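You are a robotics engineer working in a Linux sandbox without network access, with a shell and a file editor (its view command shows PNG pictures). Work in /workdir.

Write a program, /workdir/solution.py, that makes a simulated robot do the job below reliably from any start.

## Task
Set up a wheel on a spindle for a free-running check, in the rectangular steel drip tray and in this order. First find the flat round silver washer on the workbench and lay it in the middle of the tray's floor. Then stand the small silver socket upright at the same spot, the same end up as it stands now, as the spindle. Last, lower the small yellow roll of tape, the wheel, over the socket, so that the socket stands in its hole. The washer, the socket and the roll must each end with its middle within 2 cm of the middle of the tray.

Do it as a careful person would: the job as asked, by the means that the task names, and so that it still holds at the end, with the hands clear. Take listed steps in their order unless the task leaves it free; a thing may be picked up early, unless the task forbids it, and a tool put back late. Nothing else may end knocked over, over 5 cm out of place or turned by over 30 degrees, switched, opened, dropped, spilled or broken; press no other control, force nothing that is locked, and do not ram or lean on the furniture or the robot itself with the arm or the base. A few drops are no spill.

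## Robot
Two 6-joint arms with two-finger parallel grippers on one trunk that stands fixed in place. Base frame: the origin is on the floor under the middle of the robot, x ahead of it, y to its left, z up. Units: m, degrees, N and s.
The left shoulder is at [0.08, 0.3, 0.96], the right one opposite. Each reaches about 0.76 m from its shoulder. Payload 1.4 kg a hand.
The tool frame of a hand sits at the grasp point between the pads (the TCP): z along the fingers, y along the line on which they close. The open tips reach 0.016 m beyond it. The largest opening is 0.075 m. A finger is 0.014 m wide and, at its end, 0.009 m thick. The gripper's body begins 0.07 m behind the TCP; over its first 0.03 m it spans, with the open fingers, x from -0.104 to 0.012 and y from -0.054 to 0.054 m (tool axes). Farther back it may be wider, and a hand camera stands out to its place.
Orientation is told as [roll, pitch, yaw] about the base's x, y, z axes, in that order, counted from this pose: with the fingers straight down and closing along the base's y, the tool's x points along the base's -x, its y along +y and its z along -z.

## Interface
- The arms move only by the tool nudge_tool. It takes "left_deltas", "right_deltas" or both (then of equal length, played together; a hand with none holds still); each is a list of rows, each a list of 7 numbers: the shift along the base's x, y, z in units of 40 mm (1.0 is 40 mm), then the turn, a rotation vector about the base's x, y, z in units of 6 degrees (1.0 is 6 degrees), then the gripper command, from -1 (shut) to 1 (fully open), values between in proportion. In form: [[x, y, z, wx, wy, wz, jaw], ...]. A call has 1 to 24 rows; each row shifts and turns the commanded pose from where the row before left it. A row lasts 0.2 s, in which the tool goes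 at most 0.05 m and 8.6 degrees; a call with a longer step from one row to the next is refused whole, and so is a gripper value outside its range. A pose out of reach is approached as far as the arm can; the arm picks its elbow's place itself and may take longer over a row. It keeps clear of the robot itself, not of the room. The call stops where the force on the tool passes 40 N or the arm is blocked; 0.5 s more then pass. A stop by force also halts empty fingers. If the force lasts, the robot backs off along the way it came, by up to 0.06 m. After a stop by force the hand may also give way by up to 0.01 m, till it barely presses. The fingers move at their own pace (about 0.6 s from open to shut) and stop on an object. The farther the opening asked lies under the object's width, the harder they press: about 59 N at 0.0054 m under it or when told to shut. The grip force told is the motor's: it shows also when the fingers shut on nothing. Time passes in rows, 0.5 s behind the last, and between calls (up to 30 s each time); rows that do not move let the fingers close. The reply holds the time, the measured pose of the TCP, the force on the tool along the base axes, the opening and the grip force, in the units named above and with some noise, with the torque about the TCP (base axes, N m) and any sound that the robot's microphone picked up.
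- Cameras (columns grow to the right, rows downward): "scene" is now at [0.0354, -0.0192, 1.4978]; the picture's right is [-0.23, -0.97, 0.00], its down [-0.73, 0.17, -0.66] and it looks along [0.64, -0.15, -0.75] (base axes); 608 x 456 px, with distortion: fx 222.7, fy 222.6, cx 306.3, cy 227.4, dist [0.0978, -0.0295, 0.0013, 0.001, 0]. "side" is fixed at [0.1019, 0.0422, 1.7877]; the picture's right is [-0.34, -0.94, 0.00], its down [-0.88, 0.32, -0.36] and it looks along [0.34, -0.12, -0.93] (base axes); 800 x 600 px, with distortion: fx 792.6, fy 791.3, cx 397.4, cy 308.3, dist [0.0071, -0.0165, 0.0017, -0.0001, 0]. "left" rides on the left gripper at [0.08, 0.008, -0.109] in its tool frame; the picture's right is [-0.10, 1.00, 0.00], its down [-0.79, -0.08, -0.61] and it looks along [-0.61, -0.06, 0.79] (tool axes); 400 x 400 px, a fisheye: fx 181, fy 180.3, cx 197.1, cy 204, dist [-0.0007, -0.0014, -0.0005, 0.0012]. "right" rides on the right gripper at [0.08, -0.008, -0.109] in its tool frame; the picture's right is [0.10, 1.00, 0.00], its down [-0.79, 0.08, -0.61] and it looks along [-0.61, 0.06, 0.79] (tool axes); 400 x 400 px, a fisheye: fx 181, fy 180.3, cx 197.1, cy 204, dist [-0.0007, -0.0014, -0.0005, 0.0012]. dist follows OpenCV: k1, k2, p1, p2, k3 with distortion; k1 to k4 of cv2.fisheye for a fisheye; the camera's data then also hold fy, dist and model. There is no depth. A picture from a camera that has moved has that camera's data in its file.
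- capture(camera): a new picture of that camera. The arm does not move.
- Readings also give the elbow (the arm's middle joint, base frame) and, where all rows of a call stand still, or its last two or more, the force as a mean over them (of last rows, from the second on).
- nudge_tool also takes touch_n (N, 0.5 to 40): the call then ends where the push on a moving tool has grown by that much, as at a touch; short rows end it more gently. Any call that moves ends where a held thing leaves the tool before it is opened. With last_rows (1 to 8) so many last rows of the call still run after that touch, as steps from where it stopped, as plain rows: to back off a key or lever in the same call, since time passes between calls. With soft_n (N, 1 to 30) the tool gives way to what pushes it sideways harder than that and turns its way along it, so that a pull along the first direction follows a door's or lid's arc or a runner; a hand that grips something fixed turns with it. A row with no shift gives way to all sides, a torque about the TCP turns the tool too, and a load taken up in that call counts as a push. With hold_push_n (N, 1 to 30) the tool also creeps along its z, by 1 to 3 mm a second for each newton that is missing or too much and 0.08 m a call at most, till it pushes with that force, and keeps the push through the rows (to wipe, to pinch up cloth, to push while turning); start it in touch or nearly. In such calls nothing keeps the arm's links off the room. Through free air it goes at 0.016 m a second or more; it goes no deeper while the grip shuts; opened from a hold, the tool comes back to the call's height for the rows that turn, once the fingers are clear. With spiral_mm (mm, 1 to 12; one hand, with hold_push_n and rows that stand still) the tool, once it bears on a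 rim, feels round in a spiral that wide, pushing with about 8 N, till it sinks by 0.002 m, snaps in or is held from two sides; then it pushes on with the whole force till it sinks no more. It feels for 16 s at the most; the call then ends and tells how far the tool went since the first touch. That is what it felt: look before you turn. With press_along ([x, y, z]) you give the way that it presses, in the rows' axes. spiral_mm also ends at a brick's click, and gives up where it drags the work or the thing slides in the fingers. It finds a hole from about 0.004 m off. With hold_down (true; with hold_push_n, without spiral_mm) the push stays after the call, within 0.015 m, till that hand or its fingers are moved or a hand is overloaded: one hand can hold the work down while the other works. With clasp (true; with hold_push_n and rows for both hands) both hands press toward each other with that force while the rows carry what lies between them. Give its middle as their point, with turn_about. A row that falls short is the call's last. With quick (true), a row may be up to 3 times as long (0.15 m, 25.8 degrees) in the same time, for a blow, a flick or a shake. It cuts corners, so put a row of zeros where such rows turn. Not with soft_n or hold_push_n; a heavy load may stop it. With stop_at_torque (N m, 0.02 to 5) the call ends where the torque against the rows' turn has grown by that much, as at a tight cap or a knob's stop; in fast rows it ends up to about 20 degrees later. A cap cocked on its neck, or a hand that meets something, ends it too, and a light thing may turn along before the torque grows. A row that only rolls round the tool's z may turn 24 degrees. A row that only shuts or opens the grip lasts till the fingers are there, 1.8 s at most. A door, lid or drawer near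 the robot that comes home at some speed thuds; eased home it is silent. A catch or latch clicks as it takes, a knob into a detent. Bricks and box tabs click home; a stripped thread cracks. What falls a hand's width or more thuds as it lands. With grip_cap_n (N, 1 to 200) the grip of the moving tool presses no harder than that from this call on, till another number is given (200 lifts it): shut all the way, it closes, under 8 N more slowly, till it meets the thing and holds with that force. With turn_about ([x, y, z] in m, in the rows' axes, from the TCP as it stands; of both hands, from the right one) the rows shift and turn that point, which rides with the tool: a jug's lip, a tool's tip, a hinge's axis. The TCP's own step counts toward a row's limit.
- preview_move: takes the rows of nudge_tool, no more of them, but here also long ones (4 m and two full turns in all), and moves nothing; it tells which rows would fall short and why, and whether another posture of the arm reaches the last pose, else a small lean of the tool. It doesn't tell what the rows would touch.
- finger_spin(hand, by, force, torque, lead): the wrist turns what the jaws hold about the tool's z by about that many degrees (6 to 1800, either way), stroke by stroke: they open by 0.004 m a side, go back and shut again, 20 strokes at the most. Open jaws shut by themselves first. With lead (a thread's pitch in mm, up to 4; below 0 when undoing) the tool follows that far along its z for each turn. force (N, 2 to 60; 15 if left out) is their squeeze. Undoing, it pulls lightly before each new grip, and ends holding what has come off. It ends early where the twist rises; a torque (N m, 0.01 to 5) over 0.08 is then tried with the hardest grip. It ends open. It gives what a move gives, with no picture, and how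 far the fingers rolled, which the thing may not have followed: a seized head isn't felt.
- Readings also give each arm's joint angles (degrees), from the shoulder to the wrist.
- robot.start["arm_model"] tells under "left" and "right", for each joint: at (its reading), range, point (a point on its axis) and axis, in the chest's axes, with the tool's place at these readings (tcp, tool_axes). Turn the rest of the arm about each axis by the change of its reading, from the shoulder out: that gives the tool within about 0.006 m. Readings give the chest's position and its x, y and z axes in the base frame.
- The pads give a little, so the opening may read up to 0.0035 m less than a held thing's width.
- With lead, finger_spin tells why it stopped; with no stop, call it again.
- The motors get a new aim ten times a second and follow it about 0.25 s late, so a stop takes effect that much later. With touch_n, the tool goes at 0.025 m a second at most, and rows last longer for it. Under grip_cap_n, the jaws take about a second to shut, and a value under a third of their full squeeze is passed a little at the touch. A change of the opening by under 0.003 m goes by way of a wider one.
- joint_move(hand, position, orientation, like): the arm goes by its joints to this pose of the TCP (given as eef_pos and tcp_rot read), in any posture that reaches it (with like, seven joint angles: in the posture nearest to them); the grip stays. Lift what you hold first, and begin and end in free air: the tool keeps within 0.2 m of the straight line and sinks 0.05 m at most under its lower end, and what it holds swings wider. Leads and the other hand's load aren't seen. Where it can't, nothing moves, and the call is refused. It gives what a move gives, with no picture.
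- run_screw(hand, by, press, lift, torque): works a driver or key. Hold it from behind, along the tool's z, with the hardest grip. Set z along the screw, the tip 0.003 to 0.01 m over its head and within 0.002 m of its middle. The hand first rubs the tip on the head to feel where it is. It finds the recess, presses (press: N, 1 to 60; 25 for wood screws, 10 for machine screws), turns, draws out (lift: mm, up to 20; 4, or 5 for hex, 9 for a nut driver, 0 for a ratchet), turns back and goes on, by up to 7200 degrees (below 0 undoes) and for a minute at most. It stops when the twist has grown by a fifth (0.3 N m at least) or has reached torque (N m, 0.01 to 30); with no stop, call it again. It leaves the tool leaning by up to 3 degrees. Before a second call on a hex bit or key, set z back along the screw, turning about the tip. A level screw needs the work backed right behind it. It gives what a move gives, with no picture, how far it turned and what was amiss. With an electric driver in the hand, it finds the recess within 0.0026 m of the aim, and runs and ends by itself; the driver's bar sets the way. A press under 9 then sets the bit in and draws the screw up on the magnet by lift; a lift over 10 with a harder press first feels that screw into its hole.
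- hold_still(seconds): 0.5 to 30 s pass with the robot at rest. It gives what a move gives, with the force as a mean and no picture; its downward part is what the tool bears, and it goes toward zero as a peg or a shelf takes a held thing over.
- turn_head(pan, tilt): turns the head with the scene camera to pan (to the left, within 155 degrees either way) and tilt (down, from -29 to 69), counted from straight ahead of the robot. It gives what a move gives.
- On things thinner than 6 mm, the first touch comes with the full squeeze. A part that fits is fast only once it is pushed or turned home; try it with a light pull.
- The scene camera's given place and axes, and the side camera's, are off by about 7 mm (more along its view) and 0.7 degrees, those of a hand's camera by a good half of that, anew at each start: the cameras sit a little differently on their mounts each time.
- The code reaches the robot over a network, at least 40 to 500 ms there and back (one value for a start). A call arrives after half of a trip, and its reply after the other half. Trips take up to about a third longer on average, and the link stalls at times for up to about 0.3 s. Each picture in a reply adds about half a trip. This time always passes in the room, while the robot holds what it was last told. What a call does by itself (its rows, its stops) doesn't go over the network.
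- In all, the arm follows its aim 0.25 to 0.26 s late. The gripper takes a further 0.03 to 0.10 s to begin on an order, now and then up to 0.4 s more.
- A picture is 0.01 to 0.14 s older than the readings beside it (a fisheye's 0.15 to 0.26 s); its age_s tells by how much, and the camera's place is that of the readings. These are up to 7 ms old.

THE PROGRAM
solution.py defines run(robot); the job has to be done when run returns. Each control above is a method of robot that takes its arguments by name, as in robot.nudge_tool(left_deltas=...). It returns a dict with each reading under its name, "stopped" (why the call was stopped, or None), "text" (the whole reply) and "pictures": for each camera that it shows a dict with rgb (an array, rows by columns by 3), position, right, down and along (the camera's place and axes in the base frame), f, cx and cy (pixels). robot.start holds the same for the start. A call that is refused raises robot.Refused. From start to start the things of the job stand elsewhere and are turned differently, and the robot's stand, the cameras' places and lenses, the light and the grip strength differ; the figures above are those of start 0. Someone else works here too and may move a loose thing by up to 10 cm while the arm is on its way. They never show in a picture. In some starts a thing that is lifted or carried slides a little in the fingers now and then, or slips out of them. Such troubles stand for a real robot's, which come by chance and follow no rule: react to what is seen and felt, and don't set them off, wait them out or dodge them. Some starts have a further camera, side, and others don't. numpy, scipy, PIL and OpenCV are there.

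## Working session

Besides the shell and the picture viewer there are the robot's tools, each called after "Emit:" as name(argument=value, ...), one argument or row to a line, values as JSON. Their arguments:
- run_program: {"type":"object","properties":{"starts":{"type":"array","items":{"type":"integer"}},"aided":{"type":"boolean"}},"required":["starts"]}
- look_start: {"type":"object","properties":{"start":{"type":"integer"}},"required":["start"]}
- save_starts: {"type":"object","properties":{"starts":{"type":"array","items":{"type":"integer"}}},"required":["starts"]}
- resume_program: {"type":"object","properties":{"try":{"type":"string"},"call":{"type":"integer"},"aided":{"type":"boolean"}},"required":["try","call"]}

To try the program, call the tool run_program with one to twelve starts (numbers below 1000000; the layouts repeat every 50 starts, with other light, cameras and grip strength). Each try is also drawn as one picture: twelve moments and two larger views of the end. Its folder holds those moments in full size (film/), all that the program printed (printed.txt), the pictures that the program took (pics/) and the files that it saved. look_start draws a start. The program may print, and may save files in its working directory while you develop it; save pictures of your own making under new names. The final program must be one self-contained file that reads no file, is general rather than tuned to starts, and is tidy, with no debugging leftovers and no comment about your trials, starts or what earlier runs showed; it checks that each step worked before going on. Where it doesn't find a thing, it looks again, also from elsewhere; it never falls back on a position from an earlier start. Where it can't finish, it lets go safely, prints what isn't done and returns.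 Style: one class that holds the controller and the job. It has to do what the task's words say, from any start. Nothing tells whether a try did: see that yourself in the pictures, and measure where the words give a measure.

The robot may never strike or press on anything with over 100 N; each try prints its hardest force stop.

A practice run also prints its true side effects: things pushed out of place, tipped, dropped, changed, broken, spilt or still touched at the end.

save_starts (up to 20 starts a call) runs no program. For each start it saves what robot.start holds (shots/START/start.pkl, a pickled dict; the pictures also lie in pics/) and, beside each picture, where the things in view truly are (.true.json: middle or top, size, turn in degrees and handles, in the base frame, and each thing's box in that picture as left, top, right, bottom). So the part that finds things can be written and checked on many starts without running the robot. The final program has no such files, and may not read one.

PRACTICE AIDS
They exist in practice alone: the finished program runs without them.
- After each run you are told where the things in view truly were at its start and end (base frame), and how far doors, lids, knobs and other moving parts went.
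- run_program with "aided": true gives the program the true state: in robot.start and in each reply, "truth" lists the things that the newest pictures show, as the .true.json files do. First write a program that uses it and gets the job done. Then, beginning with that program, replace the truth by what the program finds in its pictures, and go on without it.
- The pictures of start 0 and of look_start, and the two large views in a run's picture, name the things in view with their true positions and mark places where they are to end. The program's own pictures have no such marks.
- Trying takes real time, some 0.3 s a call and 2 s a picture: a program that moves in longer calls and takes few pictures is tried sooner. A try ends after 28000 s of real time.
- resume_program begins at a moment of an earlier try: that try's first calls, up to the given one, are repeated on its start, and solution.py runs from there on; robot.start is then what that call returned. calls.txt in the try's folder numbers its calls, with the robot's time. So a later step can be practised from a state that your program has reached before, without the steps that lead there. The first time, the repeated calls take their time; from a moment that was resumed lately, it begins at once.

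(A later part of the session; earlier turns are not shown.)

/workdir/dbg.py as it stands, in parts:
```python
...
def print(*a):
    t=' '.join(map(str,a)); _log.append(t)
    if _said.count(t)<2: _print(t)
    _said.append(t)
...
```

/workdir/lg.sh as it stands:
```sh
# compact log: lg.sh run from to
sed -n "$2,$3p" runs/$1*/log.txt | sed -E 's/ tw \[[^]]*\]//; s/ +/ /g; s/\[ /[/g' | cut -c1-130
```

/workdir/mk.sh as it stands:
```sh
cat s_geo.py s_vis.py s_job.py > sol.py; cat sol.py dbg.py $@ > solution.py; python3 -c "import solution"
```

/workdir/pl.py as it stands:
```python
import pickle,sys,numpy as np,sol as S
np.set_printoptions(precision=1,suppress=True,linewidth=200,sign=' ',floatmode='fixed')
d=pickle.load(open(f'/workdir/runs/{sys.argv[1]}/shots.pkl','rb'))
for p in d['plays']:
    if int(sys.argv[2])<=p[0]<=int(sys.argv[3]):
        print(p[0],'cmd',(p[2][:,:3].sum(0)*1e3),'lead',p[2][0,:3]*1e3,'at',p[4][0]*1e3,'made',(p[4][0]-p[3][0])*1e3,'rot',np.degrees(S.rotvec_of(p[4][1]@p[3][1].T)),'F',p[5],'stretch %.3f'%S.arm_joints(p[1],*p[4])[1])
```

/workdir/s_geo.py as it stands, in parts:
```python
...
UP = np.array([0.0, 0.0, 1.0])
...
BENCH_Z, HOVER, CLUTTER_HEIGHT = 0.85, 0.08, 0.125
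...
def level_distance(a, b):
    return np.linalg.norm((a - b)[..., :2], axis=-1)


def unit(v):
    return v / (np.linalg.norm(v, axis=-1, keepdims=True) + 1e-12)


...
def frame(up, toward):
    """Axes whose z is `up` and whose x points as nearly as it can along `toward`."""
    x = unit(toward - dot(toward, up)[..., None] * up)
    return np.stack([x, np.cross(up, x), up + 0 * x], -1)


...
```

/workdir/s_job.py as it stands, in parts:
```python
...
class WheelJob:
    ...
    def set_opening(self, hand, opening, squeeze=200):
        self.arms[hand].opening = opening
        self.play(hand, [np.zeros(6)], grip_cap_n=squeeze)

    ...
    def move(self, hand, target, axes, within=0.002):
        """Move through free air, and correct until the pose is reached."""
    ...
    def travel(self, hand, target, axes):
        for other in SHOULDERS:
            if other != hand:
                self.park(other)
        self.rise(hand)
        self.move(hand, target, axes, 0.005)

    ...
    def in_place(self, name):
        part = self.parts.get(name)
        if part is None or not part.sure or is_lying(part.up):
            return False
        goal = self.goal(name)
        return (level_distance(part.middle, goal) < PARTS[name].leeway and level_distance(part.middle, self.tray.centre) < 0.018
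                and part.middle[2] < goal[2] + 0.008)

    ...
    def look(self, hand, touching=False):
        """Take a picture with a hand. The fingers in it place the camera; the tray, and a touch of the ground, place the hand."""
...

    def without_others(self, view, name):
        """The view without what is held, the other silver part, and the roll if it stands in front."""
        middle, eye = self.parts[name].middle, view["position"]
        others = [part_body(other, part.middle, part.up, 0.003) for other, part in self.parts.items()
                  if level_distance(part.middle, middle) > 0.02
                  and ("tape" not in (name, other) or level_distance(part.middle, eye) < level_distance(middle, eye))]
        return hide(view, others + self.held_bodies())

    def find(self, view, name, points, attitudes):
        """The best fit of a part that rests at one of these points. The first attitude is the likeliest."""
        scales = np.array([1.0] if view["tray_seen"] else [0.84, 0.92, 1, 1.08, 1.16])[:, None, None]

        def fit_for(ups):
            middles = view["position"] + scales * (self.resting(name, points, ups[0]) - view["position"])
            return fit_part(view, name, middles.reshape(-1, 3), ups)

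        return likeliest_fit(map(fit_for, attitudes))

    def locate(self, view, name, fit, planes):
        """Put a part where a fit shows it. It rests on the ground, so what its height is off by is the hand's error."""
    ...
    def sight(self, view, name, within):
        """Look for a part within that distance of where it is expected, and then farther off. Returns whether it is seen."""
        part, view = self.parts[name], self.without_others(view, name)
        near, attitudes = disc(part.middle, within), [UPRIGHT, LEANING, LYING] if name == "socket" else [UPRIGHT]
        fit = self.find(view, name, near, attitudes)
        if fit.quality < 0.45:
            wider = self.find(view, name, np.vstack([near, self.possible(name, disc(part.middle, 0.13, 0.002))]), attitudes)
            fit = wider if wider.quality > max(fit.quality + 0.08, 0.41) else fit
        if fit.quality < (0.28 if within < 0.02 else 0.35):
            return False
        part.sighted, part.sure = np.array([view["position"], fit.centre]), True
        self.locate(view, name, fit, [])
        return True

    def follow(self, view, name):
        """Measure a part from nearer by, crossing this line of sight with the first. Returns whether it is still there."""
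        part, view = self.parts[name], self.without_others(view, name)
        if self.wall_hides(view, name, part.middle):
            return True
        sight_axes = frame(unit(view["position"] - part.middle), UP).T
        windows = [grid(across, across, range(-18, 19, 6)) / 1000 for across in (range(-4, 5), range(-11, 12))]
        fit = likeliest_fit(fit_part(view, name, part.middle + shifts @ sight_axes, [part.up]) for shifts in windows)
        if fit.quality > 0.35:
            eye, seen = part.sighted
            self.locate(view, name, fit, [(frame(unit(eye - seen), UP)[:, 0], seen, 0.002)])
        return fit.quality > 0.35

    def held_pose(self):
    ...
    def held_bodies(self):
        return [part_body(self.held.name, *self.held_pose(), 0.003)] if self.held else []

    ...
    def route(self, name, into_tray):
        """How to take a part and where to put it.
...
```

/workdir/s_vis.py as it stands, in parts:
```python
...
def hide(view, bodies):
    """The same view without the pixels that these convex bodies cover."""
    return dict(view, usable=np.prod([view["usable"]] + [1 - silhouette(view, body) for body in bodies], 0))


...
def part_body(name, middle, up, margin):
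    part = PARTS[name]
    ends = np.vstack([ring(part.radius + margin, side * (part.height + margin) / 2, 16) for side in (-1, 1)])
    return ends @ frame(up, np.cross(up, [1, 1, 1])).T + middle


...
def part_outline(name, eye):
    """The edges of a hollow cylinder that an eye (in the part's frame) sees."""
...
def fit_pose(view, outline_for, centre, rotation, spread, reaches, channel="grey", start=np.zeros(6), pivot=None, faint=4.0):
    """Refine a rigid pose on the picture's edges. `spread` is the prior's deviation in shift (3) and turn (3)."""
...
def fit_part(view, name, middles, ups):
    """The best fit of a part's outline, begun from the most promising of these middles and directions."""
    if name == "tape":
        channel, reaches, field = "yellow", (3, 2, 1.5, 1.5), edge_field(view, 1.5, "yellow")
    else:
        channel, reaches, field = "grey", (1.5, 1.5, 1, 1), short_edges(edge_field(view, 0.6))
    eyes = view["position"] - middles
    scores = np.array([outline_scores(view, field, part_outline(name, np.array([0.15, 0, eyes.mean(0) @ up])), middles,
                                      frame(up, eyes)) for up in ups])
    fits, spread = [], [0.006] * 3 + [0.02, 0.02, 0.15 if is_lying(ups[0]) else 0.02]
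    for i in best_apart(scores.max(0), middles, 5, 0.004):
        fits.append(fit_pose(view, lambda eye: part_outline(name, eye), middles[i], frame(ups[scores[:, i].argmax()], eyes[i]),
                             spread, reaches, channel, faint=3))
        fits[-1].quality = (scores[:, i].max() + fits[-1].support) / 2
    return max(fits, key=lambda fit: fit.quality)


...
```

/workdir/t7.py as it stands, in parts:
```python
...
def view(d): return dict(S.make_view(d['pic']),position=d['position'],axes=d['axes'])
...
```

View /workdir/v/a.png

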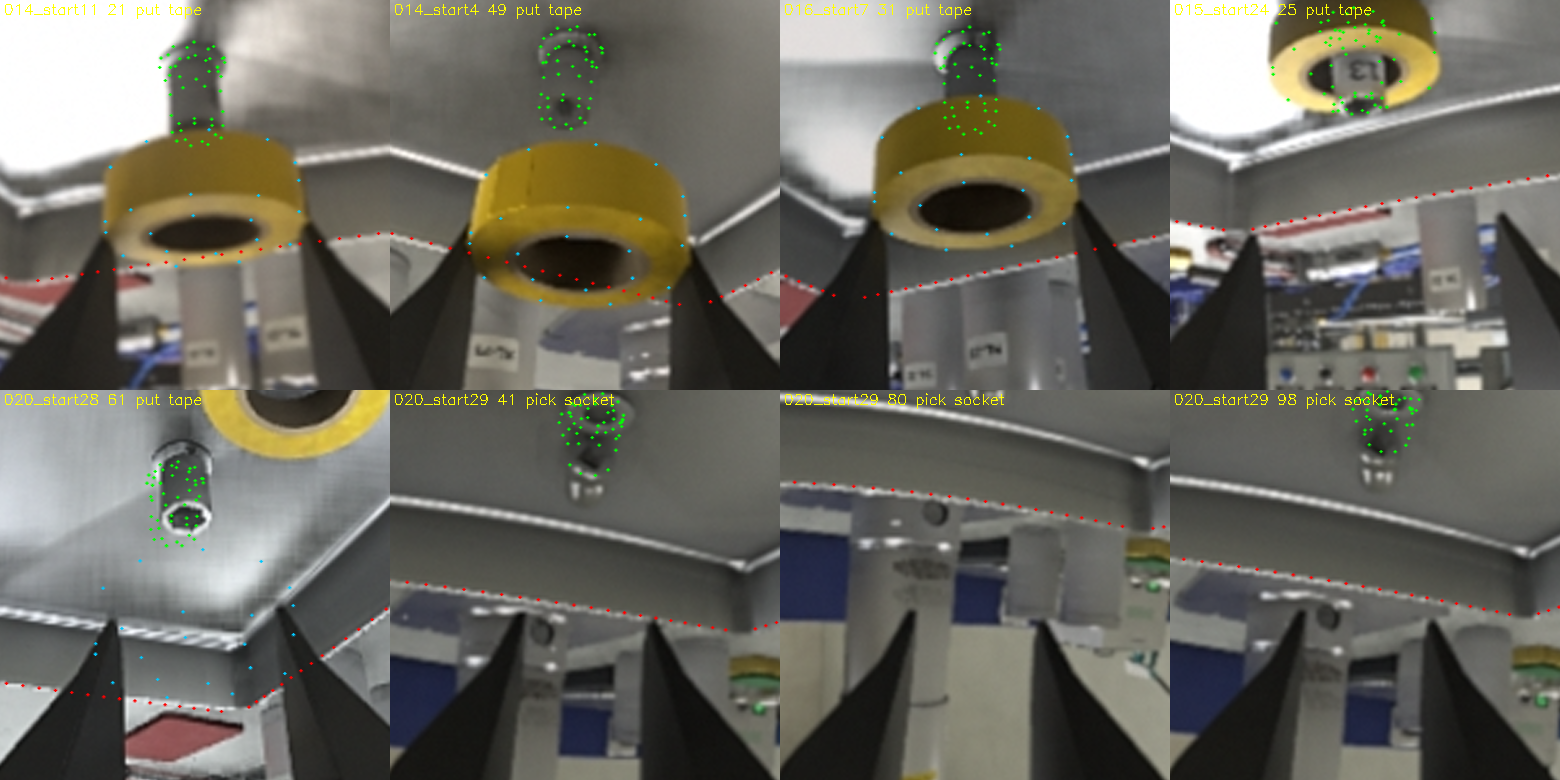

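```bash
cd /workdir && python3 - <<'E'
def sub(f,a,b,n=1):
    s=open(f).read(); assert s.count(a)==n,(f,a,s.count(a)); open(f,'w').write(s.replace(a,b))
j='s_job.py'
s=open(j).read()
a=s.index('    def without_others'); b=s.index('    def find(')
s=s[:a]+'''    def without_others(self, view, name):
        """The view without what is held, what stands before the part, and a silver part that might be mistaken for it."""
        eye, middle = view["position"], self.parts[name].middle
        bodies = self.held_bodies()
        for other, part in self.parts.items():
            in_front = level_distance(part.middle, eye) < level_distance(middle, eye) - 0.02
            if in_front or {name, other} == {"washer", "socket"} and not self.in_place("socket"):
                bodies.append(part_body(other, part.middle, part.up, 0.003))
        return hide(view, bodies)

'''+s[b:]
open(j,'w').write(s)
sub(j,'max(fit.quality + 0.08, 0.41)','max(fit.quality + 0.1, 0.41)')
sub(j,'''        if fit.quality > 0.35:
            eye, seen = part.sighted
            self.locate(view, name, fit, [(frame(unit(eye - seen), UP)[:, 0], seen, 0.002)])
        return fit.quality > 0.35
''','''        if fit.quality < 0.28:
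            return False
        eye, seen = part.sighted
        self.locate(view, name, fit, [(frame(unit(eye - seen), UP)[:, 0], seen, 0.002)])
        return True
''')
sub('s_vis.py','''        fits.append(fit_pose(view, lambda eye: part_outline(name, eye), middles[i], frame(ups[scores[:, i].argmax()], eyes[i]),
                             spread, reaches, channel, faint=3))
        fits[-1].quality = (scores[:, i].max() + fits[-1].support) / 2
''','''        fit = fit_pose(view, lambda eye: part_outline(name, eye), middles[i], frame(ups[scores[:, i].argmax()], eyes[i]),
                       spread, reaches, channel, faint=3)
        fit.quality = (scores[:, i].max() / max(fit.shown, 0.7) + fit.support * min(fit.shown / 0.6, 1)) / 2
        fits.append(fit)
''')
E
cat > x_top.py <<'E'
class Exp(Dbg):
    ROUNDS=30
    done=False
    def put(s,route):
        n,h=s.held.name,s.held.hand
        if n=='socket' and route.into_tray and not s.done:
            s.done=True
            rng=np.random.default_rng(int(s.tray.centre[0]*1e5))
            A=route.put_axes; goal=route.place-A@s.held.offset
            s.travel(h,goal+HOVER*UP,A); s.look(h)
            a=rng.uniform(0,2*np.pi); d=np.array([np.cos(a),np.sin(a),0])
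            s.move(h,goal+0.012*d+rng.uniform(.015,.05)*UP,A)
            o=s.arms[h].opening; s.set_opening(h,0.03); s.set_opening(h,o)
            print('dropped',n,np.degrees(a).round()); return
        super().put(route)
Dbg=Exp
E
sh mk.sh x_top.py
```

```text
(no output)
```

Emit:
run_program(
  starts=[33,34,35,36,37,38,39,29],
  aided=true,
)

```text
start 33: the program ran to its end; ended at 182 s after 113 calls; force stops 0; side effects: none; picture: runs/021_start33/film.png
truly, at the start (base frame, m): washer middle [0.443, -0.232, 0.851], turned 44.0 degrees; drip tray top [0.536, -0.01, 0.854], turned 90.0 degrees; socket middle [0.621, 0.316, 0.864], turned 129.0 degrees; insulating tape middle [0.548, 0.246, 0.859], turned -143.0 degrees; drip tray middle [0.536, -0.01, 0.875], turned 90.0 degrees; filter bowl middle [0.74, 0.325, 0.91], turned -90.0 degrees; scouring pad middle [0.745, -0.305, 0.855]; sponge middle [0.74, 0.47, 0.866]; metal sleeve middle [0.74, -0.085, 0.905], turned -78.0 degrees; metal sleeve middle [0.8, -0.175, 0.905], turned -88.0 degrees
truly, at the end (base frame, m): washer middle [0.535, -0.011, 0.855], turned 26.0 degrees; drip tray top [0.536, -0.01, 0.854], turned 90.0 degrees; socket middle [0.528, -0.007, 0.871], turned 107.0 degrees; insulating tape middle [0.535, -0.01, 0.863], turned -148.0 degrees
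Setback: the right arm stopped in row 1 (right hand): the held thing left the tool; the commanded pose is now the measured one.
dropped socket 163.0
The wheel is on its spindle.

start 34: the program ran to its end; ended at 221 s after 122 calls; force stops 0; side effects: none; picture: runs/021_start34/film.png
truly, at the start (base frame, m): washer middle [0.531, -0.299, 0.851], turned -117.0 degrees; drip tray top [0.454, -0.095, 0.854], turned 103.0 degrees; socket middle [0.603, 0.213, 0.864], turned 128.0 degrees; insulating tape middle [0.393, 0.248, 0.859], turned -79.0 degrees; drip tray middle [0.454, -0.095, 0.875], turned 103.0 degrees; filter bowl middle [0.69, 0.325, 0.91], turned -90.0 degrees; scouring pad middle [0.695, -0.305, 0.855]; sponge middle [0.69, 0.47, 0.866]; metal sleeve middle [0.69, -0.085, 0.905], turned -78.0 degrees
truly, at the end (base frame, m): washer middle [0.455, -0.089, 0.855], turned -81.0 degrees; drip tray top [0.454, -0.095, 0.854], turned 103.0 degrees; socket middle [0.451, -0.089, 0.871], turned 103.0 degrees; insulating tape middle [0.451, -0.091, 0.863], turned -97.0 degrees
truly, parts that move: sander trigger turns from 0 (shut) to 6 (open) degrees: -0 at the start, -0 to -0 on the way, -0 at the end
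dropped socket 303.0
Setback: the tape is no longer where it was.
The wheel is on its spindle.

start 35: the program ran to its end; ended at 286 s after 194 calls; force stops 0; side effects: none; picture: runs/021_start35/film.png
truly, at the start (base frame, m): washer middle [0.517, -0.3, 0.851], turned -49.0 degrees; drip tray top [0.473, -0.054, 0.854], turned 98.0 degrees; socket middle [0.541, 0.174, 0.864], turned -179.0 degrees; insulating tape middle [0.424, 0.257, 0.859], turned -111.0 degrees; dust cap middle [0.72, -0.53, 0.858], turned -90.0 degrees; filter bowl middle [0.69, 0.375, 0.91], turned -90.0 degrees; drip tray middle [0.473, -0.054, 0.875], turned 98.0 degrees; sponge middle [0.69, 0.52, 0.866]
truly, at the end (base frame, m): washer middle [0.491, -0.068, 0.855], turned -51.0 degrees; drip tray top [0.473, -0.054, 0.854], turned 98.0 degrees; socket middle [0.475, -0.054, 0.869], turned -109.0 degrees; insulating tape middle [0.47, -0.049, 0.865], turned -155.0 degrees
truly, parts that move: sander trigger turns from 0 (shut) to 6 (open) degrees: -0 at the start, -0 to -0 on the way, -0 at the end
Setback: the washer is no longer where it was.
dropped socket 73.0
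The wheel is on its spindle.

start 36: the program ran to its end; ended at 229 s after 133 calls; force stops 0; side effects: none; picture: runs/021_start36/film.png
truly, at the start (base frame, m): washer middle [0.443, -0.255, 0.851], turned 172.0 degrees; drip tray top [0.524, -0.038, 0.854], turned 109.0 degrees; socket middle [0.538, 0.304, 0.864], turned 15.0 degrees; insulating tape middle [0.44, 0.191, 0.859], turned 82.0 degrees; drip tray middle [0.524, -0.038, 0.875], turned 109.0 degrees; filter bowl middle [0.74, 0.375, 0.91], turned -90.0 degrees; scouring pad middle [0.745, -0.255, 0.855]; sponge middle [0.74, 0.52, 0.866]; filter housing middle [0.805, 0.165, 0.995], turned -86.0 degrees; metal sleeve middle [0.74, -0.035, 0.905], turned -78.0 degrees; dust cap middle [0.77, -0.53, 0.858], turned -90.0 degrees; metal sleeve middle [0.8, -0.125, 0.905], turned -88.0 degrees
truly, at the end (base frame, m): washer middle [0.525, -0.039, 0.855], turned -167.0 degrees; drip tray top [0.524, -0.038, 0.854], turned 109.0 degrees; socket middle [0.52, -0.042, 0.871], turned 8.0 degrees; insulating tape middle [0.525, -0.039, 0.863], turned 60.0 degrees
dropped socket 265.0
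The wheel is on its spindle.

start 37: the program ran to its end; ended at 490 s after 302 calls; force stops 0; side effects: socket tipped; picture: runs/021_start37/film.png
truly, at the start (base frame, m): washer middle [0.473, -0.393, 0.851], turned 65.0 degrees; drip tray top [0.473, -0.145, 0.854], turned -97.0 degrees; socket middle [0.509, 0.15, 0.864], turned 33.0 degrees; insulating tape middle [0.572, 0.11, 0.859], turned -79.0 degrees; filter bowl middle [0.69, 0.275, 0.91], turned -90.0 degrees; sponge middle [0.69, 0.42, 0.866]; filter bowl middle [0.8, 0.29, 0.91], turned -90.0 degrees; nut middle [0.742, 0.54, 0.868], turned -50.0 degrees; dust cap middle [0.72, -0.63, 0.858], turned -90.0 degrees; filter housing middle [0.755, 0.065, 0.995], turned -86.0 degrees; steel parts dish middle [0.75, 0.56, 0.871], turned -90.0 degrees; nut middle [0.742, 0.578, 0.868], turned -90.0 degrees; scouring pad middle [0.695, -0.355, 0.855]; nut middle [0.762, 0.559, 0.868], turned -70.0 degrees; drip tray middle [0.473, -0.145, 0.875], turned -97.0 degrees
truly, at the end (base frame, m): washer middle [0.472, -0.145, 0.855], turned 97.0 degrees; drip tray top [0.473, -0.145, 0.854], turned -97.0 degrees; socket middle [0.471, -0.145, 0.871], turned 82.0 degrees; insulating tape middle [0.476, -0.147, 0.863], turned -86.0 degrees
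truly, parts that move: sander trigger turns from 0 (shut) to 6 (open) degrees: -0 at the start, -0 to -0 on the way, -0 at the end
dropped socket 26.0
The wheel is on its spindle.

start 38: the program ran to its end; ended at 811 s after 551 calls; force stops 0; side effects: socket tipped; picture: runs/021_start38/film.png
truly, at the start (base frame, m): washer middle [0.591, -0.398, 0.851], turned 37.0 degrees; drip tray top [0.475, -0.129, 0.854], turned -78.0 degrees; socket middle [0.425, 0.148, 0.864], turned 84.0 degrees; insulating tape middle [0.43, 0.255, 0.859], turned -144.0 degrees; drip tray middle [0.475, -0.129, 0.875], turned -78.0 degrees; filter bowl middle [0.69, 0.275, 0.91], turned -90.0 degrees; scouring pad middle [0.695, -0.355, 0.855]; sponge middle [0.69, 0.42, 0.866]; metal sleeve middle [0.69, -0.135, 0.905], turned -78.0 degrees; metal sleeve middle [0.75, -0.225, 0.905], turned -88.0 degrees
truly, at the end (base frame, m): washer middle [0.483, -0.127, 0.855], turned 37.0 degrees; drip tray top [0.485, -0.125, 0.854], turned -77.0 degrees; socket middle [0.454, -0.146, 0.862], turned 109.0 degrees; insulating tape middle [0.43, 0.255, 0.859], turned -144.0 degrees
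truly, parts that move: sander trigger turns from 0 (shut) to 6 (open) degrees: -0 at the start, -0 to -0 on the way, -0 at the end
dropped socket 237.0
Setback: the fingers did not come down around the socket.
Setback: the fingers did not come down around the socket.
Setback: the right hand met something on its way down.
Not done. Not in place: socket, tape.

start 39: the program ran to its end; ended at 327 s after 223 calls; force stops 0; side effects: none; picture: runs/021_start39/film.png
truly, at the start (base frame, m): washer middle [0.443, -0.295, 0.851], turned 38.0 degrees; drip tray top [0.538, -0.023, 0.854], turned 104.0 degrees; socket middle [0.649, 0.195, 0.864], turned 113.0 degrees; insulating tape middle [0.503, 0.239, 0.859], turned -164.0 degrees; filter bowl middle [0.74, 0.325, 0.91], turned -90.0 degrees; drip tray middle [0.538, -0.023, 0.875], turned 104.0 degrees; sponge middle [0.74, 0.47, 0.866]; dust cap middle [0.77, -0.58, 0.858], turned -90.0 degrees; filter housing middle [0.805, 0.115, 0.995], turned -86.0 degrees
truly, at the end (base frame, m): washer middle [0.551, -0.026, 0.855], turned 45.0 degrees; drip tray top [0.538, -0.022, 0.854], turned 104.0 degrees; socket middle [0.547, -0.024, 0.871], turned 115.0 degrees; insulating tape middle [0.546, -0.026, 0.863], turned -159.0 degrees
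Setback: the washer is no longer where it was.
dropped socket 63.0
Setback: the washer has left its place.
Setback: the fingers did not come down around the washer.
The wheel is on its spindle.

start 29: the program ran to its end; ended at 267 s after 175 calls; force stops 0; side effects: none; picture: runs/021_start29/film.png
truly, at the start (base frame, m): washer middle [0.647, -0.333, 0.851], turned -147.0 degrees; drip tray top [0.521, -0.068, 0.854], turned -70.0 degrees; socket middle [0.58, 0.273, 0.864], turned 120.0 degrees; insulating tape middle [0.472, 0.295, 0.859], turned -41.0 degrees; drip tray middle [0.521, -0.068, 0.875], turned -70.0 degrees; filter bowl middle [0.74, 0.275, 0.91], turned -90.0 degrees; scouring pad middle [0.745, -0.355, 0.855]; sponge middle [0.74, 0.42, 0.866]; metal sleeve middle [0.74, -0.135, 0.905], turned -78.0 degrees; metal sleeve middle [0.8, -0.225, 0.905], turned -88.0 degrees
truly, at the end (base frame, m): washer middle [0.53, -0.066, 0.855], turned -168.0 degrees; drip tray top [0.521, -0.068, 0.854], turned -70.0 degrees; socket middle [0.522, -0.07, 0.871], turned 125.0 degrees; insulating tape middle [0.524, -0.07, 0.865], turned -49.0 degrees
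truly, parts that move: sander trigger turns from 0 (shut) to 6 (open) degrees: -0 at the start, -0 to -0 on the way, -0 at the end
Setback: the washer is no longer where it was.
dropped socket 261.0
The wheel is on its spindle.
```

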